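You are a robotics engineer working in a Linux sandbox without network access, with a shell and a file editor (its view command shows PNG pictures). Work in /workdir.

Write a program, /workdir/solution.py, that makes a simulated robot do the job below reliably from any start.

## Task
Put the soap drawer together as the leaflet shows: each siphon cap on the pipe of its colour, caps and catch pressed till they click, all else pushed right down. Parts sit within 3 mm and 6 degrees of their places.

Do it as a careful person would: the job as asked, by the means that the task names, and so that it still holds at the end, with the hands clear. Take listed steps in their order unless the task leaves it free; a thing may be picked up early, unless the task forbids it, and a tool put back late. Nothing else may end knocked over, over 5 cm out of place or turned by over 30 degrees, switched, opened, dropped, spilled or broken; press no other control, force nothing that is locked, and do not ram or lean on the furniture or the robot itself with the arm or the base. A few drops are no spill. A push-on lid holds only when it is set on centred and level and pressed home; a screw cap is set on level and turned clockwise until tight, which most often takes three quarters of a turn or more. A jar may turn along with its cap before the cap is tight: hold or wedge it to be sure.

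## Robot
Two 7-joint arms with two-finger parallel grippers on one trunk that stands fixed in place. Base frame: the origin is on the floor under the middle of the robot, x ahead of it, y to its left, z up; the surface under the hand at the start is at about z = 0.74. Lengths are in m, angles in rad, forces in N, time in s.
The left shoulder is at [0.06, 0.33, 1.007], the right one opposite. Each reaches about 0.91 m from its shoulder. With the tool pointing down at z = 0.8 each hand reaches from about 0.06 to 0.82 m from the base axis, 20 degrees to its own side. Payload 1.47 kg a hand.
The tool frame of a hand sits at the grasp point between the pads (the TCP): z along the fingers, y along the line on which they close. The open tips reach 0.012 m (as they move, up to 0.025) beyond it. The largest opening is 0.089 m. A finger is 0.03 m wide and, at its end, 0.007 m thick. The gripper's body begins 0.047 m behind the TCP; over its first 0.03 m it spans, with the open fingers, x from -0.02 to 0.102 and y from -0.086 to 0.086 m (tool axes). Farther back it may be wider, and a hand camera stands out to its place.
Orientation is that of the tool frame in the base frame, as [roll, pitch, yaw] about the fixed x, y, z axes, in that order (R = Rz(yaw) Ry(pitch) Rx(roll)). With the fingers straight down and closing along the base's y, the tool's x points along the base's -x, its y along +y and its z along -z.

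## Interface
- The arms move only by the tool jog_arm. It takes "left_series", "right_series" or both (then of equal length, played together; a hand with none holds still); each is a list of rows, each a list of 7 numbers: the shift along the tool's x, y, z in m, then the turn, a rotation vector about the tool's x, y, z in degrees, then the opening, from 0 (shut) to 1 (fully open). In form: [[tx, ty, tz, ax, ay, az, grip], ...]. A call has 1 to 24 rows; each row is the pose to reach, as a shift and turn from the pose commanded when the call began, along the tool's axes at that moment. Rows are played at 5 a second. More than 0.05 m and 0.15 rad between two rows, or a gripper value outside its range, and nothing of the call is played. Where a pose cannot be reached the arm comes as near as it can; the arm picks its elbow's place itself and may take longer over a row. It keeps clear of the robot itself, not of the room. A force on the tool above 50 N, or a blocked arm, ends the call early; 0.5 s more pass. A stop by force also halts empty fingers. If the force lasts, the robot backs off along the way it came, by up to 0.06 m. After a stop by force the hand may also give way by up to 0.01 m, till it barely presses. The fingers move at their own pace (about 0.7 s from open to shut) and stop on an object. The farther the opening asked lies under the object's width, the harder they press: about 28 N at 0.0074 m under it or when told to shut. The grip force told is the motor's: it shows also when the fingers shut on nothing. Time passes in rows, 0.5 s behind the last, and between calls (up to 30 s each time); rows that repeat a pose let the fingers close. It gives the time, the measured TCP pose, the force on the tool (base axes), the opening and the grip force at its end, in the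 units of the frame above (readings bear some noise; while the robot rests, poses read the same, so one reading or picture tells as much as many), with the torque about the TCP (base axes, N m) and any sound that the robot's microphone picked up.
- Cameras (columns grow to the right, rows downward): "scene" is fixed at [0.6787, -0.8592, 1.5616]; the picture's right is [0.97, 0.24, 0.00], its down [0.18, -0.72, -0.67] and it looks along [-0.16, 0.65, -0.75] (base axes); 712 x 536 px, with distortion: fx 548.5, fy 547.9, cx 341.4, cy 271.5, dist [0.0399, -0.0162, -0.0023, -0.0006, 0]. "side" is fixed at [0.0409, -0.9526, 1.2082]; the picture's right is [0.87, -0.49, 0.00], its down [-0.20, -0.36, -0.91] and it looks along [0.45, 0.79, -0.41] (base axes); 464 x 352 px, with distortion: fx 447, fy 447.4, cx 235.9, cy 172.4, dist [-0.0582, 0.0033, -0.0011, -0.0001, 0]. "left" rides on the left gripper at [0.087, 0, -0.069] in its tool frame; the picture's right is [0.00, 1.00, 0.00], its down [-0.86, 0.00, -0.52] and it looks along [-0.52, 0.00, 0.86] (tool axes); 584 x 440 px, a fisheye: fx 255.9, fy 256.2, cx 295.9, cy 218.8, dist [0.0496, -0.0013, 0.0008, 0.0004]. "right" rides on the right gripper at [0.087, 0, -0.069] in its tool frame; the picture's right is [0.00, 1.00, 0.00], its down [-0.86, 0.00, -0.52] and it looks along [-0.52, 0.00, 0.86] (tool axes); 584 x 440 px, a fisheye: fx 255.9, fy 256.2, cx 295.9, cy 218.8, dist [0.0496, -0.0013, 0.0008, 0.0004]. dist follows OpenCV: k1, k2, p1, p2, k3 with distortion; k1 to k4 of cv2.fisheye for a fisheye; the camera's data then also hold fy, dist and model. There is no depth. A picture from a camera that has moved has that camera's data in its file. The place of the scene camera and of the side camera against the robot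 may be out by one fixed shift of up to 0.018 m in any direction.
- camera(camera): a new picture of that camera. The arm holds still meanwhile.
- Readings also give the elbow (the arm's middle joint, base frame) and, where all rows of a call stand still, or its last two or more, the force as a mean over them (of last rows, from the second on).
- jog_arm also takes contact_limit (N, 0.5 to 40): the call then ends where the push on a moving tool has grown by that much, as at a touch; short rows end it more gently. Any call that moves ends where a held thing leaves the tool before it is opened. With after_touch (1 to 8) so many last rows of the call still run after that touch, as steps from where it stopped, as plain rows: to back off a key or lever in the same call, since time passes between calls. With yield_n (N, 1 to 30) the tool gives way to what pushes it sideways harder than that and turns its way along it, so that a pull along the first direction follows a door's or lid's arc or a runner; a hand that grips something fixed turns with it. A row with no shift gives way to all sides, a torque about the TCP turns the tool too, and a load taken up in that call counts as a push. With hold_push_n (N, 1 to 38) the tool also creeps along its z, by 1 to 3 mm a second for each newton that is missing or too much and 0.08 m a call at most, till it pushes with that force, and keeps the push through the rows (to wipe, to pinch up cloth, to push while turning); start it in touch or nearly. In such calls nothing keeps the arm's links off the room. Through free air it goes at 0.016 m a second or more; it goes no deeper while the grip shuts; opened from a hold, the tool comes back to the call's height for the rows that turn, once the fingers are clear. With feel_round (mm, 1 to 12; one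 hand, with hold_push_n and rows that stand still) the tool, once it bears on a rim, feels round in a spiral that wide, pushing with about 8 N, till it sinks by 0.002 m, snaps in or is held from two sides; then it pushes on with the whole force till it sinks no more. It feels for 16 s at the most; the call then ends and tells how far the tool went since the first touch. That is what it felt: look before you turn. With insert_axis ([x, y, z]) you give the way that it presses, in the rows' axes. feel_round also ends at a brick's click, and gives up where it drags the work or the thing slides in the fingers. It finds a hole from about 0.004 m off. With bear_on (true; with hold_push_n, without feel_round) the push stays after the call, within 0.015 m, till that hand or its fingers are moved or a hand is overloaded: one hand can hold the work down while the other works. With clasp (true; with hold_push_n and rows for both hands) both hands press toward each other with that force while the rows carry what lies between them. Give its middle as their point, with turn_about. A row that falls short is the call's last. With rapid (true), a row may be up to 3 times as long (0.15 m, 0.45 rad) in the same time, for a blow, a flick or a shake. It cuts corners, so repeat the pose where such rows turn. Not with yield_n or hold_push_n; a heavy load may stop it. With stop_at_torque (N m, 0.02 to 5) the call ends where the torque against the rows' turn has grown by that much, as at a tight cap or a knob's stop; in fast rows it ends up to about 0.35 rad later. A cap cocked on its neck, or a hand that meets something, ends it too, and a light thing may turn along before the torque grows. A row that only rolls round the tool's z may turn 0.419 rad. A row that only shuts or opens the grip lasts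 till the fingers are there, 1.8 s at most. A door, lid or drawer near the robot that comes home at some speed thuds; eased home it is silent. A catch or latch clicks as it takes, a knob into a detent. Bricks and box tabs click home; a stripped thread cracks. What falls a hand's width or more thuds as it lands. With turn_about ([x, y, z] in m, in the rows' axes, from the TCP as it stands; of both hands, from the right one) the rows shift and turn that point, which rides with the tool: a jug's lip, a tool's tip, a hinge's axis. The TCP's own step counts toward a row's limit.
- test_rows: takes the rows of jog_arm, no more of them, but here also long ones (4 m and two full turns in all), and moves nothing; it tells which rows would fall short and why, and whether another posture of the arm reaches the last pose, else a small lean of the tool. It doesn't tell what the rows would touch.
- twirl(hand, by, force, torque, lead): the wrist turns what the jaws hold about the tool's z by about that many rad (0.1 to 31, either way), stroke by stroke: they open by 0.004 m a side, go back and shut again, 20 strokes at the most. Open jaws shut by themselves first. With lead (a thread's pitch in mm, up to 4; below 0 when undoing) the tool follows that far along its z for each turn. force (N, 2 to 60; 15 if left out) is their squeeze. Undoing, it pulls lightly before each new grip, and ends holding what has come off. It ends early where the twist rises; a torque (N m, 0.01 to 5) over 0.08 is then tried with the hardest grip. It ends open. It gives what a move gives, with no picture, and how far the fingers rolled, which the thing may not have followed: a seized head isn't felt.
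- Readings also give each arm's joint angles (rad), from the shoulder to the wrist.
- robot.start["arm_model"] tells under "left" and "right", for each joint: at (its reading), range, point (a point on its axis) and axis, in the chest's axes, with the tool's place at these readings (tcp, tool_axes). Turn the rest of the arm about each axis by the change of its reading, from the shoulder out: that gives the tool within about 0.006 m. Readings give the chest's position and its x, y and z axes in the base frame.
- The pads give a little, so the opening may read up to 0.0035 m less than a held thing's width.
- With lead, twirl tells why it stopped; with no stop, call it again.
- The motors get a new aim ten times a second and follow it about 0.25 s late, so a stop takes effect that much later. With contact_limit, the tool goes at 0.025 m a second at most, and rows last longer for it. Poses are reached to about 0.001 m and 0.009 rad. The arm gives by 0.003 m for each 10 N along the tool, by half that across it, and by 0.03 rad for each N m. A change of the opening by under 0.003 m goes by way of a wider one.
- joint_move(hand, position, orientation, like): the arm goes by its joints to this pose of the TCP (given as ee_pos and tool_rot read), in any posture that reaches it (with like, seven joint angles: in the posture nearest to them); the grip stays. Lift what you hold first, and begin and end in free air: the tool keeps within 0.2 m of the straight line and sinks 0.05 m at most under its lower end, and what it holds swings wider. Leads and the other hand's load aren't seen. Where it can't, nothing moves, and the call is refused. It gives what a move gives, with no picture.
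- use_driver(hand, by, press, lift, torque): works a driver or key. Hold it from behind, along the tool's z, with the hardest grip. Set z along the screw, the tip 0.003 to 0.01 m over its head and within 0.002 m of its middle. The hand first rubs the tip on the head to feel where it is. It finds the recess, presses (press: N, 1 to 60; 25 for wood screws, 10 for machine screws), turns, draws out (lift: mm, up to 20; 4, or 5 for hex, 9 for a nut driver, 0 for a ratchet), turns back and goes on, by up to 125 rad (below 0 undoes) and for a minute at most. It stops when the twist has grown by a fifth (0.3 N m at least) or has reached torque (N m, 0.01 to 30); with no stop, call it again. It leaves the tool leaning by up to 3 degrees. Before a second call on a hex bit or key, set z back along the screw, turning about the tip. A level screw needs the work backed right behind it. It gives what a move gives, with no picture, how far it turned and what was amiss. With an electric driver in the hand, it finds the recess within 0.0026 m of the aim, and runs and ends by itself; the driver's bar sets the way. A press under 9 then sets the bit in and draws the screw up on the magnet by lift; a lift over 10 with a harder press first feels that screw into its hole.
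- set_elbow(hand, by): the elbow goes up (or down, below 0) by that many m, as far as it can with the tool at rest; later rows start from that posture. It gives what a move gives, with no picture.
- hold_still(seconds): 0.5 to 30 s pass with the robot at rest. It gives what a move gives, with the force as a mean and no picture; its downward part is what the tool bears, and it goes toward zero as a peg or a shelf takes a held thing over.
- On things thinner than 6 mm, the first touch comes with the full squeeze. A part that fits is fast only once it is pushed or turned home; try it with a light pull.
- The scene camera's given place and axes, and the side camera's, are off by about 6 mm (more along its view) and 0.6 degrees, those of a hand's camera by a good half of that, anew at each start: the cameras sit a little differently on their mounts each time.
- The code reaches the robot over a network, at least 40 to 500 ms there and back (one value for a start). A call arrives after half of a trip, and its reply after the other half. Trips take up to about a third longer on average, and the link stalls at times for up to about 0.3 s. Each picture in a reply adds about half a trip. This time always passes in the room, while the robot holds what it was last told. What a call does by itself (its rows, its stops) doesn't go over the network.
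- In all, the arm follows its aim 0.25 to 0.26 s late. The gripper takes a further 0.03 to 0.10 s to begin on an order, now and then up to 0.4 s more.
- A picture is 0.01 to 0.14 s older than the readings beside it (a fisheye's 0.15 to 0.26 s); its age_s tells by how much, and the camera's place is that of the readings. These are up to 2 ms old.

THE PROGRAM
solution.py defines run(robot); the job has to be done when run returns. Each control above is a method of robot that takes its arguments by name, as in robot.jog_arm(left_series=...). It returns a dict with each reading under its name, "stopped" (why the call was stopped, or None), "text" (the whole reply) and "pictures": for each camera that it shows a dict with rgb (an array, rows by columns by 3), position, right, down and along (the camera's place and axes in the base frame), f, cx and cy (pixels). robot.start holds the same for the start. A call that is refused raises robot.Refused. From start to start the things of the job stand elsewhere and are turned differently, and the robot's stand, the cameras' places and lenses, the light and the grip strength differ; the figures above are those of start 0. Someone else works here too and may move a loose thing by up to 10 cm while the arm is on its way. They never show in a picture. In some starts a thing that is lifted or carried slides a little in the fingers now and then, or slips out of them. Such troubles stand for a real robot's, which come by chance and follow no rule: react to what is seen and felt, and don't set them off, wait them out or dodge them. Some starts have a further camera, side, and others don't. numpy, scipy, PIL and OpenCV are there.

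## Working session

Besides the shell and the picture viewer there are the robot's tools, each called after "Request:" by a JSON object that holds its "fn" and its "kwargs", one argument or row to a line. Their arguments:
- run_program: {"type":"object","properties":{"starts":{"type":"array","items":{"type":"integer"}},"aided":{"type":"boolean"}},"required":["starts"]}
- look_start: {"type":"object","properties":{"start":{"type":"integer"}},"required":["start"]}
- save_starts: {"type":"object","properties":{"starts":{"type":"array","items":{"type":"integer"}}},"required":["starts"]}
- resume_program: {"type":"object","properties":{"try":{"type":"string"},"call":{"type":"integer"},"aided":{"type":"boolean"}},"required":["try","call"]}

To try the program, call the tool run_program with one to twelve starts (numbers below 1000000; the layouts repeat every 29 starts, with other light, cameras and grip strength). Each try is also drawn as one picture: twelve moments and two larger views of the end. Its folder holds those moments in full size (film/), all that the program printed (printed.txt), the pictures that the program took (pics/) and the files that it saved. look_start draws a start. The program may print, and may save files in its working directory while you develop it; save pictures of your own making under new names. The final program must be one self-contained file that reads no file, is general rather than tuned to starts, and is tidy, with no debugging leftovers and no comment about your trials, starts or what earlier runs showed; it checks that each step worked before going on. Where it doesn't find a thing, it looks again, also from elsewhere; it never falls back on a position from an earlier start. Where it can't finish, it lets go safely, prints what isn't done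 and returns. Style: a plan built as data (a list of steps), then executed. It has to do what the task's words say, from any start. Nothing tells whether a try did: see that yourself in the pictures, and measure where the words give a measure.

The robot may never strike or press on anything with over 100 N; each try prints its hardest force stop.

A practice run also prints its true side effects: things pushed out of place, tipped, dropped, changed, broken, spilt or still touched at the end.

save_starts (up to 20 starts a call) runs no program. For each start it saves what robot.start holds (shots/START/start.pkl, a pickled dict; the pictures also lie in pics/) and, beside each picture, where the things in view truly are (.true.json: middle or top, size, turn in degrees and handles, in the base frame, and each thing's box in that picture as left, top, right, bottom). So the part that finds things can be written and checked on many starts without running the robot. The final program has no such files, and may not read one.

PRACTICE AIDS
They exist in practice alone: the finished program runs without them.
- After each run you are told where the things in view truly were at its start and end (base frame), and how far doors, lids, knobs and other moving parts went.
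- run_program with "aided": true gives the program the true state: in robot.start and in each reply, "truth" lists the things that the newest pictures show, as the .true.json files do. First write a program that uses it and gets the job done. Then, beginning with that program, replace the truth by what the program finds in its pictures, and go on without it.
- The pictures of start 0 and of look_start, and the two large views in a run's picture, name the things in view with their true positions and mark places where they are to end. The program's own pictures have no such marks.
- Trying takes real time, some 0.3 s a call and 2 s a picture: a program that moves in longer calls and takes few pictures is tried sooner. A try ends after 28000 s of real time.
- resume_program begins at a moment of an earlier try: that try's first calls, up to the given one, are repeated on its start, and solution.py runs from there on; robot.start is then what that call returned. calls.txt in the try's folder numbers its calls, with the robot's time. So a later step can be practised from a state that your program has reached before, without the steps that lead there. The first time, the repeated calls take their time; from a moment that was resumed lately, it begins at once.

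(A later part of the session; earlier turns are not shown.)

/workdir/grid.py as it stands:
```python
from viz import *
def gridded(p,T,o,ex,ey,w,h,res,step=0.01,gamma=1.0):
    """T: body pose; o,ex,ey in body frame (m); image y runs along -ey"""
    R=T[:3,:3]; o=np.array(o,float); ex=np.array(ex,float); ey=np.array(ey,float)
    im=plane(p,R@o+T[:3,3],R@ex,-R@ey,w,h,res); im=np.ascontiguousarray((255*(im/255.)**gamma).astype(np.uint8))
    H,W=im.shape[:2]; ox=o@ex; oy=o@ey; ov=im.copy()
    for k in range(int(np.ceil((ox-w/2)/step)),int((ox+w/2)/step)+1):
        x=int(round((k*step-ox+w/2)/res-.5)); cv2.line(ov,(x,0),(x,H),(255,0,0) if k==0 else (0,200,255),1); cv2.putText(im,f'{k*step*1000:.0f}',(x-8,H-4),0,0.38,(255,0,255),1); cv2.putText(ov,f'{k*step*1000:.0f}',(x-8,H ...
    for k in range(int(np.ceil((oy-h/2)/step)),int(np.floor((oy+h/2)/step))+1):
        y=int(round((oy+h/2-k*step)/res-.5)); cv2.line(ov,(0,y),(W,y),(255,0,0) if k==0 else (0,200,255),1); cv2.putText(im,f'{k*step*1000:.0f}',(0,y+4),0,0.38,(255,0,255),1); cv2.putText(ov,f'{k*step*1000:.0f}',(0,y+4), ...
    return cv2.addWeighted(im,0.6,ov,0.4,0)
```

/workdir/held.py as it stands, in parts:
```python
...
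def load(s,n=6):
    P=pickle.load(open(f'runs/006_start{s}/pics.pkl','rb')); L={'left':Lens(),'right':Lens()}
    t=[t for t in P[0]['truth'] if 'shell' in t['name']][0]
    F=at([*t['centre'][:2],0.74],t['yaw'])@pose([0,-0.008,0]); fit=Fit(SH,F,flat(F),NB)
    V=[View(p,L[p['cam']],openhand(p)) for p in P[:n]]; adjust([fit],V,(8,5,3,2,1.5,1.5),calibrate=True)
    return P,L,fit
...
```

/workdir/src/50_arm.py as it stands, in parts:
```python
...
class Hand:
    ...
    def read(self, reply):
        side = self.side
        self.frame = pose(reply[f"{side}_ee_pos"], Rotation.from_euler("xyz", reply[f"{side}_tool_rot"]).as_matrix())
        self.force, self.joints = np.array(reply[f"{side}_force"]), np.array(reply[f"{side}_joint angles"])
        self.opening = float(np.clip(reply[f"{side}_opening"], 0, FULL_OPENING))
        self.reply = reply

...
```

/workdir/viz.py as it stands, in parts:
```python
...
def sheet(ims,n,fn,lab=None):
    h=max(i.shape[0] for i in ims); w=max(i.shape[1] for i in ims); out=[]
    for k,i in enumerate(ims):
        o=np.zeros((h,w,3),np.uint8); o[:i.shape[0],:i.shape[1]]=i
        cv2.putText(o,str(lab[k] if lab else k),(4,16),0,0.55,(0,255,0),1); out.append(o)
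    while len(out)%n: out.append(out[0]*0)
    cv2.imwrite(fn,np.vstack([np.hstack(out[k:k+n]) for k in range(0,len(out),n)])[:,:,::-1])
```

```bash
cd /workdir && cat src/60_cell.py collect.py dev.py t2.py
```

```text
# ---------------------------------------------------------------- the cell: what is where, and how to get about

class Trouble(Exception):
    """Something did not go as meant; the step is tried afresh from what is then seen."""


class Cell:
    """The two hands and all that is known of the table."""

    def __init__(self, robot):
        self.robot = robot
        self.hands = [Hand(robot, "left"), Hand(robot, "right")]
        self.at = {}
        self.done = {}
        self.clutter = Boxes.joined([])
        self.ground = None

    def other(self, hand):
        return self.hands[hand is self.hands[0]]

    def things(self, *without):
        """Boxes round all that is not in a hand."""
        held = [hand.load.kind for hand in self.hands if hand.load]
        return Boxes.joined([self.clutter] + [kind.shape.boxes.at(frame) for kind, frame in self.at.items()
                                              if kind not in without and kind not in held])


@dataclass
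class Load:
    """A held thing, the tool's frame in that thing's own, and the width between the pads."""
    kind: Kind
    grasp: np.ndarray
    width: float

    @property
    def boxes(self):
        return self.kind.shape.boxes.at(inverse(self.grasp))


def room(boxes, obstacles, far=0.03):
    """The least gap between the boxes and the table or the obstacles."""
    above = boxes.lowest() - TABLE
    return above if above < 0 else min(above, boxes.clearance(obstacles, far))


def outfit(hand, opening=None):
    """The hand and what it holds, in the tool's frame."""
    boxes = hand_boxes(round(hand.opening if opening is None else opening, 3))
    return Boxes.joined([boxes, hand.load.boxes]) if hand.load else boxes


def whole_arm(hand):
    return Boxes.joined([outfit(hand).at(hand.frame), hand.chain.links(hand.joints)])


def effort(hand, frame, joints):
    """Roughly the seconds it takes to get to a frame."""
    swing = np.linalg.norm(swing_between(hand.frame[:3, 2], frame[:3, 2]))
    return max(gap(hand.frame, frame)[0] / 0.2, np.hypot(swing, joints[6] - hand.joints[6]) / 0.7)


def raised(hand, frame, height):
    """The frame lifted to at least that height, and drawn in where the arm would not reach it."""
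    lifted = shifted(frame, Z * max(0.0, height - frame[2, 3]))
    short = min(0.0, hand.chain.slack(frame)) - hand.chain.slack(lifted)
    return shifted(lifted, unit((hand.chain.shoulder - frame[:3, 3]) * [1, 1, 0]) * 1.2 * max(0.0, short))


def clear_paths(hand, target, obstacles):
    """Paths to the target that keep clear of the obstacles, the lowest first."""
    start, moving = hand.frame, outfit(hand)
    ends = [(frame[:3, 3], 0.8 * room(moving.at(frame), obstacles) - 0.002) for frame in (start, target)]
    chain, roll = hand.chain, roll_between(start, target)
    joints = chain.solve(target)[0][0]
    sense = np.sign(chain.axes[6] @ chain.tool[:3, 2])
    wanted = sense * (joints[6] - hand.joints[6]) + (joints[0] - hand.joints[0]) * chain.axes[0] @ target[:3, 2]
    lowest = min(start[2, 3], target[2, 3])
    for spin in sorted((roll, roll - np.copysign(2 * np.pi, roll)), key=lambda s: abs(s - wanted)):
        for height in [0.0] + [h for h in TABLE + np.arange(0.1, 0.45, 0.04) if h > lowest + 0.01]:
            up, over = raised(hand, start, height), raised(hand, target, height)
            legs = [glide(start, up), glide(up, over, spin=spin), glide(over, target)]
            path = [frame for leg in legs if len(leg) > 1 or gap(leg[0], start)[0] > 1e-6 and gap(leg[0], over)[0] > 1e-6
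                    or leg is legs[1] for frame in leg + leg[-1:]][:-1]
            if all(room(moving.at(frame), obstacles) >= min(
                    0.022, *(gap_there + 0.15 * np.linalg.norm(frame[:3, 3] - end) for end, gap_there in ends))
                   for frame in path):
                yield path
                if height > TABLE + 0.2:
                    break


def travel(cell, hand, target, aside=True):
    """Takes a hand to a frame through free air; with `aside` the other hand makes way if need be."""
    other = cell.other(hand)
    there = Boxes.joined([outfit(hand).at(target), hand.chain.links(hand.chain.solve(target)[0][0])])
    if aside and there.clearance(whole_arm(other), 0.05) < 0.04:
        park(cell, other)
    for attempt in range(3):
        obstacles = Boxes.joined([cell.things(), whole_arm(other).grown(0.005)])
        path = next(filter(hand.reaches_along, itertools.islice(clear_paths(hand, target, obstacles), 8)), None)
        if path and hand.follow(path):
            return
        if hand.load and hand.opening < hand.load.width - 0.002:
            raise Trouble(f"the {hand.load.kind.name} slipped out")
        if aside and attempt == 0:
            park(cell, other)
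        else:
            unwind(cell, hand, target)
    raise Trouble(f"the {hand.side} hand found no way")


def unwind(cell, hand, target):
    """Brings an arm into a fresh posture, high above its own side of the table."""
    hand.follow(glide(hand.frame, raised(hand, hand.frame, TABLE + 0.33)))
    frame = pose(hand.chain.shoulder * [0, 1, 0] + [0.42, 0, TABLE + 0.33], target[:3, :3])
    try:
        hand.read(cell.robot.joint_move(
            hand=hand.side, position=frame[:3, 3].tolist(), like=hand.chain.solve(frame)[0][0].tolist(),
            orientation=Rotation.from_matrix(frame[:3, :3]).as_euler("xyz").tolist()))
    except cell.robot.Refused:
        pass


def park(cell, hand):
    """Takes a hand out to its own side, clear of the work."""
    spot = hand.outward * 0.52 + [0.36, 0, TABLE + 0.3]
    if np.linalg.norm(hand.frame[:3, 3] - spot) > 0.03:
        frames = [pose(spot, turn(heading * Z) @ DOWN) for heading in np.arange(12) * np.pi / 6]
        choices = [(effort(hand, frame, joints), k) for k, (frame, joints, fine)
                   in enumerate(zip(frames, *hand.chain.solve(frames))) if fine]
        travel(cell, hand, frames[min(choices)[1]], aside=False)


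def looking(hand, point, distance, heading, lean):
    """The tool frame from which the camera sees the point, a little above the fingers."""
    rotation = turn(heading * Z) @ turn(lean * Y) @ DOWN
    return pose(point - rotation @ carry(hand.camera, [0, -0.1 * distance, distance]), rotation)


def viewpoints(cell, hand, point, distance, liking):
    """Free frames to look at the point from, the best liked first."""
    frames = [looking(hand, point, distance, heading, lean) for heading in np.arange(20) * np.pi / 10
              for lean in (0.5, 0.25, 0.0, -0.25, -0.5)]
    choices = [(0.06 * effort(hand, frame, joints) - liking(frame), k, joints) for k, (frame, joints, fine)
               in enumerate(zip(frames, *hand.chain.solve(frames))) if fine]
    other = cell.other(hand)
    things, busy = cell.things(), whole_arm(other) if other.load else Boxes.joined([])
    for _, k, joints in sorted(choices):
        boxes = outfit(hand).at(frames[k])
        if room(boxes, things) > 0.02 and Boxes.joined([boxes, hand.chain.links(joints)]).clearance(busy, 0.05) > 0.04:
            yield frames[k]

import pickle, time
LOG=open('log.txt','w')
def log(*a): print(*a,file=LOG,flush=True)
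def run(robot):
    cell=Cell(robot); pics=[]; T={}
    np.set_printoptions(precision=3,suppress=True,linewidth=170)
    play=Hand.play
    def logged(h,frames,**o):
        ok=play(h,frames,**o); log('play',h.side,len(frames),h.reply['time'],np.round(gap(h.frame,frames[-1]),4),h.frame[:3,3],h.joints,h.chain.solve(h.frame)[0][0],h.reply['stopped']); return ok
    Hand.play=logged
    tr=Hand.reaches_along
    def ra(h,frames):
        picks = np.unique(np.linspace(0, len(frames) - 1, min(len(frames), 24)).round().astype(int))
        r=robot.test_rows(**h.rows(h.frame,[frames[k] for k in picks])); log('test',{k:v for k,v in r.items() if k not in ('text','truth')}); return not str(r.get(f'{h.side} hand would fall short')).startswith('row')
    Hand.reaches_along=ra
    def snap(h,tag):
        r=robot.camera(camera=h.side); p=r['pictures'][h.side]
        for t in r['truth']: T[t['name']]=t
        p.update(cam=h.side,tag=tag,truth=r['truth'],hands={g.side:(g.frame,g.opening,g.joints) for g in cell.hands}); pics.append(p)
        pickle.dump((pics,{k:v for k,v in robot.start.items()}),open('pics.pkl','wb'))
    for h in cell.hands: h.asked=IDLE_OPENING
    park(cell,cell.hands[1])
    for h in cell.hands:
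        for x,y in ((0.52,0.06),(0.72,0.1),(0.72,0.4),(0.5,0.38)):
            R=turn(np.pi*Z)@turn(0.54*Y)@DOWN
            travel(cell,h,pose(h.outward*y+[x,0,TABLE+0.41]-R@h.camera[:3,3],R)); snap(h,'survey')
        if h.side=='left': park(cell,h)
    c=np.array(T['soap drawer shell']['centre']); t=T.get('soap drawer leaflet',dict(centre=[0.9,0],yaw=-93))
    cell.at[LEAFLET]=standing(*t['centre'][:2],TABLE,np.radians(t['yaw']))
    cell.clutter=Boxes.spanning([[(0.2,1.0),(-0.7,0.7),(0.7,0.81)],[(0.94,1.1),(0.25,0.6),(0.7,0.99)]])
    for h in cell.hands[::-1]:
        seen=[]
        for k in range(4):
            like=lambda f: min([np.linalg.norm(f[:3,0]-g[:3,0])+np.linalg.norm(f[:3,2]-g[:3,2])*1.5 for g in seen]+[2.0])
            f=next(viewpoints(cell,h,c,0.22,like)); travel(cell,h,f); snap(h,'cal'); seen.append(f)
    h=cell.hands[0]; c=np.array(T['long grey divider']['centre']); seen=[]
    for k in range(2):
        like=lambda f: min([np.linalg.norm((f@h.camera)[:3,2]-(g@h.camera)[:3,2]) for g in seen]+[0.8])-(f@h.camera)[2,2]
        f=next(viewpoints(cell,h,c,0.2,like),None)
        if f is None: break
        travel(cell,h,f); snap(h,'long'); seen.append(f)
import glob, pickle, json, time
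for _f in sorted(glob.glob('/workdir/src/[0-9]*.py')): exec(compile(open(_f).read(),_f,'exec'))
from viz import sheet, project, plane, facing
from grid import gridded
np.set_printoptions(precision=3,suppress=True,linewidth=170)
CAMT=pose([0.087,0,-0.069],np.c_[[0,1,0],[-0.8559,0,-0.5171],[-0.5171,0,0.8559]])
def corrected(p,v):
    q=dict(p); F=v.frame; q.update(position=F[:3,3],right=F[:3,0],down=F[:3,1],along=F[:3,2]); return q
def overlay(v,items,scale=3,pad=15,size=None,dots=True):
    pts=np.concatenate([v.pixels(carry(f,s.corners)) for s,f in items[:1]])
    lo=np.maximum(pts.min(0)-pad,0).astype(int); hi=np.minimum(pts.max(0)+pad,v.valid.shape[::-1]).astype(int)
    if (hi-lo).min()<4: return np.zeros((10,10,3),np.uint8)
    if size: scale=min(size[0]/(hi-lo)[0],size[1]/(hi-lo)[1])
    M=np.array([[scale,0,-lo[0]*scale],[0,scale,-lo[1]*scale]],float)
    im=cv2.warpAffine((v.rgb*255).astype(np.uint8),M,tuple(((hi-lo)*scale).astype(int).tolist()),flags=cv2.INTER_CUBIC)
    for s,f in items:
        eye=v.frame[:3,3]; idx,o=s.edges_from(carry(inverse(f),eye)); P=carry(f,s.points[idx]); h=v.blockers.hide(eye,P)
        for u,oo,hh in zip((v.pixels(P)-lo)*scale,o,h):
            if not hh: cv2.circle(im,(int(u[0]*16),int(u[1]*16)),14,(0,255,0) if oo else (255,0,255),-1,cv2.LINE_AA,4)
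    return im
def paramfit(make,p0,free,fits,views,which=0,its=4,reach=2):
    """offline: fit dimensions; make(dict)->Shape. Uses faces' displacement."""
    p=dict(p0)
    for it in range(its):
        sh=make(p); 
        for f in [fits[which]]: f.shape=sh
        sets=[e for k,e in adjust(fits,views,(reach,)) if k==which]; F=fits[which].frame
        # displacement of edge points per parameter
        def owner(s):
            A=np.array([e[0] for q in s.prisms if q.drawn for e in q.edges]); B=np.array([e[1] for q in s.prisms if q.drawn for e in q.edges]); return A,B
        A,B=owner(sh); d=B-A; t=(((sh.points[:,None]-A)*d).sum(2)/(d*d).sum(1)).clip(0,1)
        j=np.linalg.norm(A+t[...,None]*d-sh.points[:,None],axis=2).argmin(1); t=t[np.arange(len(j)),j][:,None]
        D=[]
        for k in free:
            q=dict(p); q[k]+=0.01; A2,B2=owner(make(q)); D.append(((A2[j]*(1-t)+B2[j]*t)-sh.points)/0.01)
        H=np.eye(len(free)+6)*0.3; H[:6,:6]=fits[which].weight; g=np.zeros(len(H))
        for e in sets:
            r,J,_=misfit(e,F); J=np.c_[J,np.stack([(J[:,:3]*x[e.index]).sum(1) for x in D],1)]; w=e.trust/(1+(r/0.7)**2)**2
            H+=J.T@(J*w[:,None]); g+=J.T@(r*w)
        s=-np.linalg.solve(H,g); fits[which].frame=F@twist(s[:6])
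        for k,x in zip(free,s[6:]): p[k]+=x
    sd=np.sqrt(np.diag(np.linalg.inv(H)))[6:]
    print(' '.join(f'{k}={p[k]:.2f}({x:.2f})' for k,x in zip(free,sd))); fits[which].shape=make(p)
    return p
def flat(F,sz=1e-5,st=1e-5): return leeway(F,np.eye(3),[.1,.1,sz],[st,st,1])
def openhand(p):
    G=pose(p['position'],np.c_[p['right'],p['down'],p['along']])@inverse(CAMT)
    return Boxes.spanning(np.array([[[-20,20],[s*41,s*64],[-35,16]] for s in (1,-1)]+[[[-30,40],[-90,90],[-150,-30]]])/1000).at(G)
import pickle, json, glob, numpy as np, cv2
T={}
for s in range(29):
    d={}
    for f in glob.glob(f'shots/{s}/pics/*.true.json'):
        for t in json.load(open(f))['things']: d[t['name']]=t
    T[s]=d
names=sorted(set(n for d in T.values() for n in d))
for n in names:
    if 'leaflet' in n or 'orange' in n or 'green' in n:
        print(n,set((T[s][n]['tilt'],T[s][n]['centre'][2]) for s in T if n in T[s])); 
        if 'leaflet' not in n: continue
    print(n, set(tuple(T[s][n]['size']) for s in T if n in T[s]))
    o=[]
    for s in T:
        if n in T[s]:
            t=T[s][n]
            o.append(f"{s}:({t['centre'][0]:.2f},{t['centre'][1]:.2f}"+(f",z{t['centre'][2]}" if 'long' in n or 'catch' in n else '')+(f",{t['yaw']:.0f}" if 'cap' not in n else '')+(f",T{t['tilt']}" if t['tilt'] else '')+')')
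    print('  ',' '.join(o))
```

```bash
cd /workdir && python t2.py; grep -n "fall short" runs/008_start60/log.txt | cut -c1-600 | head -8; cat viz.py
```

```text
black powder sieve {(0.076, 0.043, 0.04)}
   0:(0.75,-0.38,128) 1:(0.51,-0.24,-168) 2:(0.76,-0.14,-137) 3:(0.84,-0.12,-76) 4:(0.60,-0.23,54) 5:(0.64,-0.23,-168) 6:(0.64,-0.25,-36) 7:(0.74,-0.07,-77) 8:(0.79,-0.36,-19) 9:(0.63,-0.20,116) 10:(0.60,-0.38,-110) 11:(0.70,-0.30,-112) 12:(0.91,-0.31,44) 13:(0.70,-0.27,5) 14:(0.69,-0.28,167) 15:(0.84,-0.30,-139) 16:(0.51,-0.34,-71) 17:(0.72,-0.24,168) 18:(0.78,-0.34,-92) 19:(0.68,-0.23,-150) 20:(0.68,-0.22,89) 21:(0.77,-0.22,153) 22:(0.66,-0.41,62) 23:(0.58,-0.28,-160) 24:(0.63,-0.31,144) 25:(0.76,-0.29,101) 26:(0.72,-0.32,-109) 27:(0.63,-0.21,2) 28:(0.71,-0.17,75)
blue siphon cap {(0.024, 0.024, 0.032)}
   0:(0.45,-0.20) 1:(0.41,-0.11) 2:(0.59,-0.14) 3:(0.52,-0.18) 4:(0.45,-0.05) 5:(0.39,-0.13) 6:(0.49,-0.08) 7:(0.41,-0.14) 8:(0.43,-0.10) 9:(0.48,-0.09) 10:(0.35,-0.08) 11:(0.49,-0.09) 12:(0.55,-0.26) 13:(0.56,-0.23) 14:(0.41,-0.16) 15:(0.43,-0.06) 16:(0.38,-0.04) 17:(0.47,0.03) 18:(0.54,-0.17) 19:(0.42,-0.25) 20:(0.51,-0.07) 21:(0.58,-0.20) 22:(0.50,-0.39) 23:(0.38,-0.10) 24:(0.43,0.00) 25:(0.59,-0.25) 26:(0.56,-0.22) 27:(0.37,-0.04) 28:(0.48,0.02)
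green liquid gate {(0, 0.77)}
grey draining rack {(0.17, 0.25, 0.024)}
   0:(0.57,0.14,-90) 1:(0.47,0.30,-83) 3:(0.69,0.21,-77) 4:(0.57,0.22,-91) 5:(0.49,0.24,-69) 6:(0.48,0.29,-101) 7:(0.59,0.22,-68) 8:(0.59,0.20,-95) 10:(0.48,0.24,-98) 11:(0.65,0.16,-108) 12:(0.62,0.11,-97) 13:(0.62,0.23,-110) 14:(0.63,0.27,-107) 15:(0.65,0.19,-89) 16:(0.55,0.30,-84) 17:(0.64,0.38,-73) 18:(0.63,0.22,-92) 19:(0.55,0.25,-88) 20:(0.52,0.32,-82) 21:(0.61,0.21,-88) 22:(0.53,0.17,-94) 23:(0.59,0.37,-100) 24:(0.55,0.26,-89) 26:(0.57,0.18,-96) 27:(0.54,0.38,-67) 28:(0.62,0.23,-90)
guest soap {(0.075, 0.05, 0.022)}
   25:(0.55,0.97,-82)
long grey divider {(0.015, 0.202, 0.048)}
   0:(0.73,-0.01,z0.748,106,T90) 1:(0.62,0.32,z0.752,-175,T79) 2:(0.87,0.33,z0.747,91,T90) 3:(0.60,0.13,z0.758,12,T90) 4:(0.42,0.20,z0.75,-175,T101) 5:(0.69,0.14,z0.747,-82,T90) 6:(0.68,0.29,z0.747,83,T90) 7:(0.65,0.21,z0.754,-155,T90) 8:(0.41,0.27,z0.747,-78,T90) 9:(0.78,0.42,z0.752,-94,T102) 10:(0.69,0.26,z0.747,-71,T90) 11:(0.53,0.10,z0.753,76,T104) 12:(0.72,0.20,z0.752,-121,T79) 13:(0.73,0.29,z0.754,-129,T107) 14:(0.41,0.04,z0.747,95,T90) 15:(0.59,0.39,z0.747,18,T90) 16:(0.54,0.20,z0.752,96,T102) 17:(0.43,0.22,z0.747,88,T90) 18:(0.55,0.16,z0.771,-110,T17) 19:(0.73,0.27,z0.747,95,T90) 20:(0.76,0.06,z0.747,88,T90) 21:(0.83,0.29,z0.747,-112,T90) 22:(0.53,0.12,z0.772,-94) 23:(0.39,0.25,z0.747,-92,T90) 24:(0.55,0.21,z0.772,-89) 25:(0.86,0.18,z0.747,-92,T90) 26:(0.71,0.26,z0.749,-144,T93) 27:(0.62,0.23,z0.747,-167,T90) 28:(0.74,0.18,z0.755,102,T90)
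peg tub {(0.1, 0.13, 0.035)}
   20:(0.65,-0.94,-90)
purple gel cup {(0.046, 0.06, 0.036)}
   0:(0.63,-0.33,-33) 1:(0.64,-0.17,-57) 2:(0.52,-0.13,129) 3:(0.51,-0.02,79) 4:(0.72,-0.21,83) 5:(0.82,-0.26,86) 6:(0.52,-0.19,-11) 7:(0.72,-0.31,-74) 8:(0.60,-0.20,29) 9:(0.74,-0.04,-72) 10:(0.62,-0.26,-33) 11:(0.87,-0.34,47) 12:(0.55,-0.50,-18) 13:(0.73,-0.14,-153) 14:(0.78,-0.17,142) 15:(0.74,-0.15,171) 16:(0.76,-0.02,-25) 17:(0.71,-0.12,-117) 18:(0.78,-0.17,-2) 19:(0.69,-0.07,-111) 20:(0.69,-0.12,-90) 21:(0.83,-0.03,-20) 22:(0.69,-0.08,103) 23:(0.70,-0.25,-129) 24:(0.64,-0.17,-79) 25:(0.84,-0.30,-146) 26:(0.58,-0.31,-152) 27:(0.46,-0.07,-63) 28:(0.80,-0.19,-97)
red line peg {(0.08, 0.024, 0.016)}
   20:(0.46,-0.96,-65)
red release catch {(0.028, 0.015, 0.028)}
   0:(0.74,0.14,z0.754,62) 1:(0.68,0.07,z0.754,145) 2:(0.72,0.24,z0.762,54) 3:(0.83,0.01,z0.754,-26) 4:(0.61,0.23,z0.762,-48) 5:(0.71,0.31,z0.754,3) 6:(0.53,0.24,z0.762,-168) 7:(0.70,0.13,z0.754,-72,T90) 8:(0.74,0.05,z0.754,-144) 9:(0.70,0.14,z0.754,165) 10:(0.46,0.20,z0.762,22) 11:(0.73,0.09,z0.762,-54) 12:(0.79,-0.05,z0.754,-75) 13:(0.70,-0.03,z0.754,64) 14:(0.61,0.13,z0.754,10) 15:(0.60,0.23,z0.762,-10) 16:(0.76,0.29,z0.754,82) 17:(0.74,0.40,z0.762,171) 18:(0.68,0.24,z0.762,35) 19:(0.69,-0.00,z0.754,-43) 20:(0.61,0.40,z0.762,-138) 21:(0.68,0.32,z0.754,-89,T90) 22:(0.68,0.04,z0.754,-55) 23:(0.70,0.37,z0.762,-68) 24:(0.61,0.41,z0.754,51) 25:(0.75,0.18,z0.762,-50) 26:(0.66,0.16,z0.762,-120) 27:(0.62,0.40,z0.762,135) 28:(0.60,0.37,z0.754,-130)
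short orange divider {(0, 0.772)}
soap drawer leaflet {(0, 0.873)}
soap drawer leaflet {(0.42, 0.193, 0.265)}
   1:(0.87,0.06,-89) 6:(0.85,0.12,-89)
soap drawer shell {(0.168, 0.226, 0.052)}
   0:(0.52,-0.06,-93) 1:(0.52,0.07,-99) 2:(0.66,0.03,98) 3:(0.68,-0.05,-90) 4:(0.60,-0.07,-95) 5:(0.53,-0.01,-93) 6:(0.54,0.05,-89) 7:(0.58,-0.07,-90) 8:(0.58,0.00,-90) 9:(0.57,0.08,-173) 10:(0.61,-0.06,173) 11:(0.64,-0.06,90) 12:(0.63,-0.12,-79) 13:(0.54,-0.04,-90) 14:(0.62,0.01,-95) 15:(0.61,0.01,-91) 16:(0.57,0.00,-97) 17:(0.64,0.12,107) 18:(0.58,-0.02,-104) 19:(0.48,0.01,-172) 20:(0.56,0.08,-92) 21:(0.62,-0.01,75) 22:(0.53,-0.12,-2) 23:(0.56,0.09,-84) 24:(0.59,0.02,-16) 25:(0.72,-0.09,77) 26:(0.59,-0.07,89) 27:(0.54,0.10,-88) 28:(0.66,-0.00,-90)
teal softener cover {(0.074, 0.102, 0.029)}
   0:(0.49,-0.37,-104) 1:(0.69,-0.35,-99) 2:(0.66,-0.36,-100) 3:(0.66,-0.40,73) 4:(0.56,-0.40,162) 5:(0.45,-0.32,111) 6:(0.48,-0.30,0) 7:(0.55,-0.35,99) 8:(0.53,-0.36,3) 9:(0.61,-0.33,-24) 10:(0.41,-0.20,44) 11:(0.65,-0.42,47) 12:(0.65,-0.48,102) 13:(0.57,-0.35,64) 14:(0.56,-0.35,-2) 15:(0.57,-0.27,-108) 16:(0.77,-0.27,44) 17:(0.55,-0.29,-177) 18:(0.61,-0.37,119) 19:(0.48,-0.35,11) 20:(0.58,-0.23,90) 21:(0.57,-0.32,26) 22:(0.71,-0.28,-172) 23:(0.63,-0.13,105) 24:(0.43,-0.29,-3) 25:(0.60,-0.44,-110) 26:(0.70,-0.47,-131) 27:(0.41,-0.23,-17) 28:(0.72,-0.40,83)
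white front panel {(0.182, 0.024, 0.068)}
   0:(0.46,-0.55,74) 1:(0.40,-0.23,-99) 2:(0.58,-0.23,178) 3:(0.58,-0.27,-6) 4:(0.44,-0.42,104) 5:(0.58,-0.16,7) 6:(0.33,-0.05,-93) 7:(0.41,-0.39,-101) 8:(0.40,-0.26,-86) 9:(0.51,-0.28,-93) 10:(0.46,-0.44,-110) 11:(0.52,-0.29,-68) 12:(0.68,-0.37,-162) 13:(0.43,-0.43,72) 14:(0.45,-0.34,95) 15:(0.55,-0.43,26) 16:(0.39,-0.23,90) 17:(0.46,-0.15,-89) 18:(0.46,-0.39,81) 19:(0.63,-0.15,-179) 20:(0.48,-0.23,92) 21:(0.70,-0.46,12) 22:(0.50,-0.50,41) 23:(0.37,-0.28,-95) 24:(0.42,-0.18,-172) 25:(0.60,-0.32,167) 26:(0.43,-0.29,-106) 27:(0.36,0.10,-76) 28:(0.49,-0.29,-88)
yellow siphon cap {(0.024, 0.024, 0.032)}
   0:(0.56,-0.21) 1:(0.54,-0.10) 2:(0.68,-0.15) 3:(0.74,-0.24) 4:(0.48,-0.28) 5:(0.55,-0.23) 6:(0.38,-0.07) 7:(0.55,-0.22) 8:(0.45,-0.17) 9:(0.69,-0.13) 10:(0.46,0.03) 11:(0.70,-0.18) 12:(0.66,-0.27) 13:(0.51,-0.19) 14:(0.54,-0.12) 15:(0.66,-0.14) 16:(0.60,-0.18) 17:(0.52,-0.15) 18:(0.70,-0.16) 19:(0.53,-0.21) 20:(0.54,-0.16) 21:(0.69,-0.19) 22:(0.65,-0.17) 23:(0.40,-0.16) 24:(0.35,-0.06) 25:(0.53,-0.13) 26:(0.66,-0.21) 27:(0.62,-0.06) 28:(0.59,-0.21)
3:test {'stopped': None, 'left hand would fall short': 'row 23 (row 23: joint 7 at its end (1 is at the shoulder); short by 0.003 m and 1.798 rad; another posture of the arm reaches the last pose)', 'pictures': {}}
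4:test {'stopped': None, 'left hand would fall short': 'row 24 (row 24: joint 7 at its end (1 is at the shoulder); short by 0.003 m and 1.798 rad; another posture of the arm reaches the last pose)', 'pictures': {}}
5:test {'stopped': None, 'left hand would fall short': 'row 11, 12, 13, 14, 15, 16, 17, 18, 19, 20, 21, 22, 23 (row 11: joint 7 at its end (1 is at the shoulder); short by 0.007 m and 0.122 rad; another posture of the arm reaches the last pose)', 'pictures': {}}
6:test {'stopped': None, 'left hand would fall short': 'row 13, 14, 15, 16, 17, 18, 19, 20, 21, 22, 23, 24 (row 13: joint 7 at its end (1 is at the shoulder); short by 0.014 m and 0.262 rad; another posture of the arm reaches the last pose)', 'pictures': {}}
7:test {'stopped': None, 'left hand would fall short': 'row 23 (row 23: joint 7 at its end (1 is at the shoulder); short by 0.003 m and 1.798 rad; another posture of the arm reaches the last pose)', 'pictures': {}}
8:test {'stopped': None, 'left hand would fall short': 'row 24 (row 24: joint 7 at its end (1 is at the shoulder); short by 0.003 m and 1.798 rad; another posture of the arm reaches the last pose)', 'pictures': {}}
9:test {'stopped': None, 'left hand would fall short': 'row 11, 12, 13, 14, 15, 16, 17, 18, 19, 20, 21, 22, 23 (row 11: joint 7 at its end (1 is at the shoulder); short by 0.007 m and 0.122 rad; another posture of the arm reaches the last pose)', 'pictures': {}}
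10:test {'stopped': None, 'left hand would fall short': 'row 13, 14, 15, 16, 17, 18, 19, 20, 21, 22, 23, 24 (row 13: joint 7 at its end (1 is at the shoulder); short by 0.014 m and 0.262 rad; another posture of the arm reaches the last pose)', 'pictures': {}}
import numpy as np, cv2, pickle
def project(p,X):
    X=np.asarray(X,float); d=X-p['position']
    x=d@p['right']; y=d@p['down']; z=d@p['along']; k=p['dist']
    if p['model']=='fisheye':
        r=np.hypot(x,y)+1e-12; t=np.arctan2(r,z); t2=t*t
        s=t*(1+t2*(k[0]+t2*(k[1]+t2*(k[2]+t2*k[3]))))/r; u=x*s; v=y*s
    else:
        a=x/z;b=y/z;r2=a*a+b*b; f=1+r2*(k[0]+r2*(k[1]+r2*k[4]))
        u=a*f+2*k[2]*a*b+k[3]*(r2+2*a*a); v=b*f+k[2]*(r2+2*b*b)+2*k[3]*a*b
    return np.stack([p['cx']+p['f']*u,p['cy']+p['fy']*v],-1)
def plane(p,o,ex,ey,w,h,res):
    a=(np.arange(int(w/res))+.5)*res-w/2; b=(np.arange(int(h/res))+.5)*res-h/2
    X=np.asarray(o)+a[None,:,None]*np.asarray(ex)+b[:,None,None]*np.asarray(ey)
    uv=project(p,X).astype(np.float32)
    return cv2.remap(p['rgb'],uv[...,0],uv[...,1],cv2.INTER_CUBIC)
def facing(p,c,w,h,res):
    d=np.asarray(c)-p['position']; d/=np.linalg.norm(d)
    ex=np.cross(d,[0,0,1.]) if abs(d[2])<0.97 else -p['right']; ex=ex-d*(ex@d); ex/=np.linalg.norm(ex); ey=np.cross(d,ex)
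    return plane(p,c,ex,ey,w,h,res)
def sheet(ims,n,fn,lab=None):
    h=max(i.shape[0] for i in ims); w=max(i.shape[1] for i in ims); out=[]
    for k,i in enumerate(ims):
        o=np.zeros((h,w,3),np.uint8); o[:i.shape[0],:i.shape[1]]=i
        cv2.putText(o,str(lab[k] if lab else k),(4,16),0,0.55,(0,255,0),1); out.append(o)
    while len(out)%n: out.append(out[0]*0)
    cv2.imwrite(fn,np.vstack([np.hstack(out[k:k+n]) for k in range(0,len(out),n)])[:,:,::-1])
```

View /workdir/start0/pics/000_scene.png

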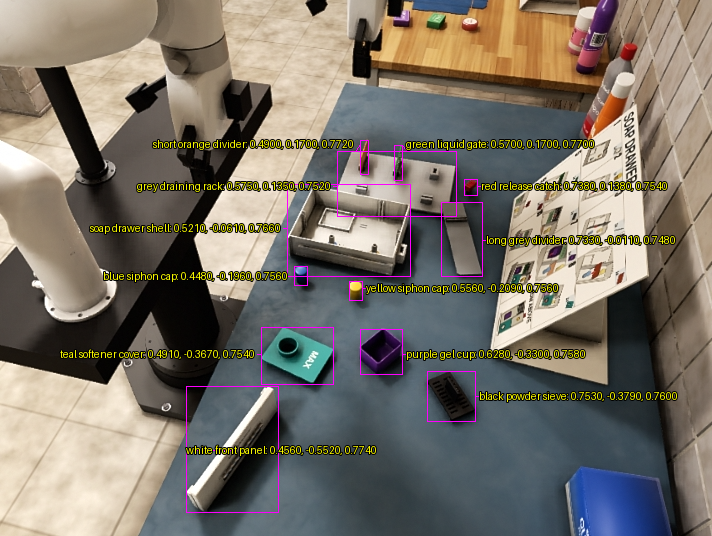

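```bash
cd /workdir && cut -c1-260 runs/008_start60/log.txt | head -40; python - <<'E'
import pickle,numpy as np
np.set_printoptions(precision=3,suppress=True)
pics,start=pickle.load(open('runs/008_start60/pics.pkl','rb'))
for s in ('left','right'):
    print(start[s+'_ee_pos'],start[s+'_tool_rot'],start[s+'_joint angles'])
    for k,v in start['arm_model'][s].items(): print(k,np.array(v).tolist())
print(start.keys())
E
```

```text
test {'stopped': None, 'every row is in reach': '', 'pictures': {}}
play right 16 4.4 [0.002 0.004] [ 0.36  -0.52   1.039] [ 0.726 -0.852 -0.895  2.199 -0.627  1.56  -1.007] [-0.566 -0.423  0.001  2.246  0.003  1.315 -1.614] None
test {'stopped': None, 'left hand would fall short': 'row 23 (row 23: joint 7 at its end (1 is at the shoulder); short by 0.003 m and 1.798 rad; another posture of the arm reaches the last pose)', 'pictures': {}}
test {'stopped': None, 'left hand would fall short': 'row 24 (row 24: joint 7 at its end (1 is at the shoulder); short by 0.003 m and 1.798 rad; another posture of the arm reaches the last pose)', 'pictures': {}}
test {'stopped': None, 'left hand would fall short': 'row 11, 12, 13, 14, 15, 16, 17, 18, 19, 20, 21, 22, 23 (row 11: joint 7 at its end (1 is at the shoulder); short by 0.007 m and 0.122 rad; another posture of the arm reaches the last pose)', 'pictures': {}}
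test {'stopped': None, 'left hand would fall short': 'row 13, 14, 15, 16, 17, 18, 19, 20, 21, 22, 23, 24 (row 13: joint 7 at its end (1 is at the shoulder); short by 0.014 m and 0.262 rad; another posture of the arm reaches the last pose)', 'pictures': {}}
test {'stopped': None, 'left hand would fall short': 'row 23 (row 23: joint 7 at its end (1 is at the shoulder); short by 0.003 m and 1.798 rad; another posture of the arm reaches the last pose)', 'pictures': {}}
test {'stopped': None, 'left hand would fall short': 'row 24 (row 24: joint 7 at its end (1 is at the shoulder); short by 0.003 m and 1.798 rad; another posture of the arm reaches the last pose)', 'pictures': {}}
test {'stopped': None, 'left hand would fall short': 'row 11, 12, 13, 14, 15, 16, 17, 18, 19, 20, 21, 22, 23 (row 11: joint 7 at its end (1 is at the shoulder); short by 0.007 m and 0.122 rad; another posture of the arm reaches the last pose)', 'pictures': {}}
test {'stopped': None, 'left hand would fall short': 'row 13, 14, 15, 16, 17, 18, 19, 20, 21, 22, 23, 24 (row 13: joint 7 at its end (1 is at the shoulder); short by 0.014 m and 0.262 rad; another posture of the arm reaches the last pose)', 'pictures': {}}
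play left 3 8.9 [0.002 0.004] [0.412 0.208 1.071] [ 0.665 -0.377 -0.271  2.101 -0.099  1.401 -2.712] [ 0.331 -0.363  0.001  2.104  0.001  1.396 -2.81 ] None
test {'stopped': None, 'every row is in reach': '', 'pictures': {}}
play left 8 15.8 [0.003 0.004] [0.484 0.061 1.045] [-0.113 -0.302  0.721  2.231 -0.169  0.702  0.738] [ 0.696 -0.217 -0.022  2.211 -0.484  0.769  0.963] None
test {'stopped': None, 'every row is in reach': '', 'pictures': {}}
play left 6 19.0 [0.003 0.003] [0.68  0.101 1.047] [-0.171  0.337  0.674  1.644 -0.602  0.799  0.754] [ 0.464  0.27  -0.071  1.667 -0.28   0.717  0.566] None
test {'stopped': None, 'every row is in reach': '', 'pictures': {}}
play left 8 22.6 [0.002 0.003] [0.682 0.398 1.046] [-0.761  0.166  0.674  1.868 -0.066  0.604 -0.079] [-0.144  0.131  0.021  1.867  0.109  0.607 -0.196] None
test {'stopped': None, 'every row is in reach': '', 'pictures': {}}
play left 6 25.7 [0.001 0.006] [0.461 0.381 1.046] [-0.625 -0.693  0.403  2.56   0.555  0.763 -0.56 ] [-0.153 -0.641 -0.003  2.586  0.124  0.667 -0.238] None
test {'stopped': None, 'every row is in reach': '', 'pictures': {}}
play left 5 28.6 [0.004 0.004] [0.358 0.517 1.042] [-0.862 -0.447  0.243  2.243  0.112  1.335 -0.668] [-0.565 -0.432  0.     2.244  0.004  1.33  -0.566] None
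test {'stopped': None, 'every row is in reach': '', 'pictures': {}}
play right 12 32.5 [0.002 0.003] [ 0.478 -0.059  1.047] [ 0.724 -0.232 -0.037  2.218 -0.489  0.78   0.969] [ 0.709 -0.23  -0.021  2.216 -0.484  0.781  0.967] None
test {'stopped': None, 'every row is in reach': '', 'pictures': {}}
play right 6 35.7 [0.004 0.005] [ 0.683 -0.101  1.044] [ 0.541  0.288 -0.161  1.656 -0.237  0.717  0.538] [ 0.464  0.286 -0.071  1.652 -0.272  0.723  0.559] None
test {'stopped': None, 'every row is in reach': '', 'pictures': {}}
play right 8 39.3 [0.004 0.007] [ 0.679 -0.398  1.044] [ 0.131  0.127 -0.265  1.881  0.161  0.609 -0.223] [-0.138  0.124  0.019  1.881  0.097  0.605 -0.18 ] None
test {'stopped': None, 'every row is in reach': '', 'pictures': {}}
play right 6 42.4 [0.004 0.006] [ 0.459 -0.384  1.047] [ 0.096 -0.674 -0.236  2.597 -0.129  0.663 -0.052] [-0.161 -0.653 -0.003  2.595  0.135  0.664 -0.249] None
test {'stopped': None, 'every row is in reach': '', 'pictures': {}}
play right 11 46.6 [0.008 0.007] [ 0.642 -0.03   0.892] [ 0.499  0.506 -0.136  1.693  0.702  0.731 -1.349] [ 0.26   0.505  0.152  1.707  0.515  0.67  -1.243] None
play right 1 47.7 [0.    0.002] [ 0.642 -0.03   0.892] [ 0.499  0.504 -0.136  1.695  0.7    0.73  -1.347] [ 0.26   0.504  0.152  1.71   0.515  0.666 -1.243] None
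test {'stopped': None, 'every row is in reach': '', 'pictures': {}}
play right 10 51.6 [0.007 0.004] [0.635 0.061 0.885] [ 0.791  0.965 -0.241  0.864 -0.058  1.335 -1.532] [ 0.708  0.956 -0.061  0.859 -0.208  1.346 -1.477] None
play right 1 52.7 [0.    0.002] [0.635 0.06  0.885] [ 0.789  0.963 -0.241  0.864 -0.058  1.335 -1.532] [ 0.708  0.956 -0.061  0.857 -0.208  1.347 -1.476] None
test {'stopped': None, 'every row is in reach': '', 'pictures': {}}
play right 20 58.6 [0.001 0.005] [0.665 0.024 0.898] [ 0.721  1.033 -0.501  0.737  0.426  1.442  0.7  ] [ 0.531  0.99  -0.001  0.745 -0.002  1.404  0.841] None
test {'stopped': None, 'every row is in reach': '', 'pictures': {}}
play right 13 63.1 [0.001 0.011] [ 0.638 -0.04   0.878] [ 0.897  0.604 -0.653  1.7    1.04   0.881  1.607] [0.244 0.505 0.156 1.749 0.538 0.641 1.866] None
test {'stopped': None, 'every row is in reach': '', 'pictures': {}}
[0.4139, 0.2073, 1.0214] [-3.141, 0.0, 3.141] [0.661, -0.367, -0.283, 2.234, -0.105, 1.264, -2.712]
at [0.662, -0.36722, -0.28257, 2.23367, -0.10524, 1.26327, -2.71277]
range [[-3.05433, 3.05433], [-2.02458, 2.05949], [-3.05433, 3.05433], [-0.05236, 3.15905], [-3.05433, 3.05433], [-1.65806, 3.10669], [-3.05433, 3.05433]]
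point [[0.06, 0.33, 0.0], [0.06, 0.33, 0.0], [-0.023, 0.3946, 0.2735], [0.0232, 0.3773, 0.2916], [0.3446, 0.2391, 0.2614], [0.3446, 0.2391, 0.2614], [0.4137, 0.2075, 0.1644]]
axis [[0.0, 0.0, -1.0], [0.6147, 0.7888, 0.0], [0.2831, -0.2206, -0.9334], [0.385, 0.9175, -0.1001], [-0.8666, 0.3967, 0.3027], [0.4162, 0.9093, 0.0], [0.0, 0.0, 1.0]]
slides [False, False, False, False, False, False, False]
tcp [0.4137, 0.2075, 0.0146]
tool_axes [[-1.0, 0.0005, 0.0], [0.0005, 1.0, 0.0], [0.0, 0.0, -1.0]]
[0.4857, -0.229, 1.0062] [-3.141, 0.0, 3.14] [1.843, -0.778, -1.229, 2.018, -0.728, 1.475, -2.32]
at [1.84324, -0.77859, -1.22958, 2.01743, -0.72745, 1.47463, -2.32024]
range [[-3.05433, 3.05433], [-2.02458, 2.05949], [-3.05433, 3.05433], [-0.05236, 3.15905], [-3.05433, 3.05433], [-1.65806, 3.10669], [-3.05433, 3.05433]]
point [[0.06, -0.33, 0.0], [0.06, -0.33, 0.0], [0.1154, -0.5282, 0.2086], [0.1597, -0.5028, 0.2209], [0.4337, -0.2847, 0.2458], [0.4337, -0.2847, 0.2458], [0.4856, -0.2291, 0.1489]]
axis [[0.0, 0.0, 1.0], [-0.9631, -0.2691, 0.0], [0.189, -0.6764, 0.7118], [-0.5028, 0.556, 0.6618], [0.6791, 0.7278, -0.0955], [-0.7312, 0.6822, -0.0002], [0.0005, 0.0003, -1.0]]
slides [False, False, False, False, False, False, False]
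tcp [0.4857, -0.229, -0.0009]
tool_axes [[-1.0, 0.0013, -0.0005], [0.0013, 1.0, 0.0003], [0.0005, 0.0003, -1.0]]
dict_keys(['stopped', 'text', 'time', 'left_ee_pos', 'left_tool_rot', 'left_force', 'left_moment', 'left_opening', 'left_grip_force', 'left_joint angles', 'left_elbow', 'right_ee_pos', 'right_tool_rot', 'right_force', 'right_moment', 'right_opening', 'right_grip_force', 'right_joint angles', 'right_elbow', 'chest position', 'chest axes', 'truth', 'pictures', 'arm_model'])
```

```bash
cd /workdir && cat > t3.py <<'E'
exec(open('dev.py').read())
ims=[];lab=[]
for s in (65,61,76):
    pics,start=pickle.load(open(f'runs/008_start{s}/pics.pkl','rb'))
    for k in (0,1,2,5):
        ims.append(pics[k]['rgb'][20:420,52:532]); lab.append(f'{s} {k}')
sheet(ims,4,'v/s.png',lab)
E
python t3.py
```

```text
(no output)
```

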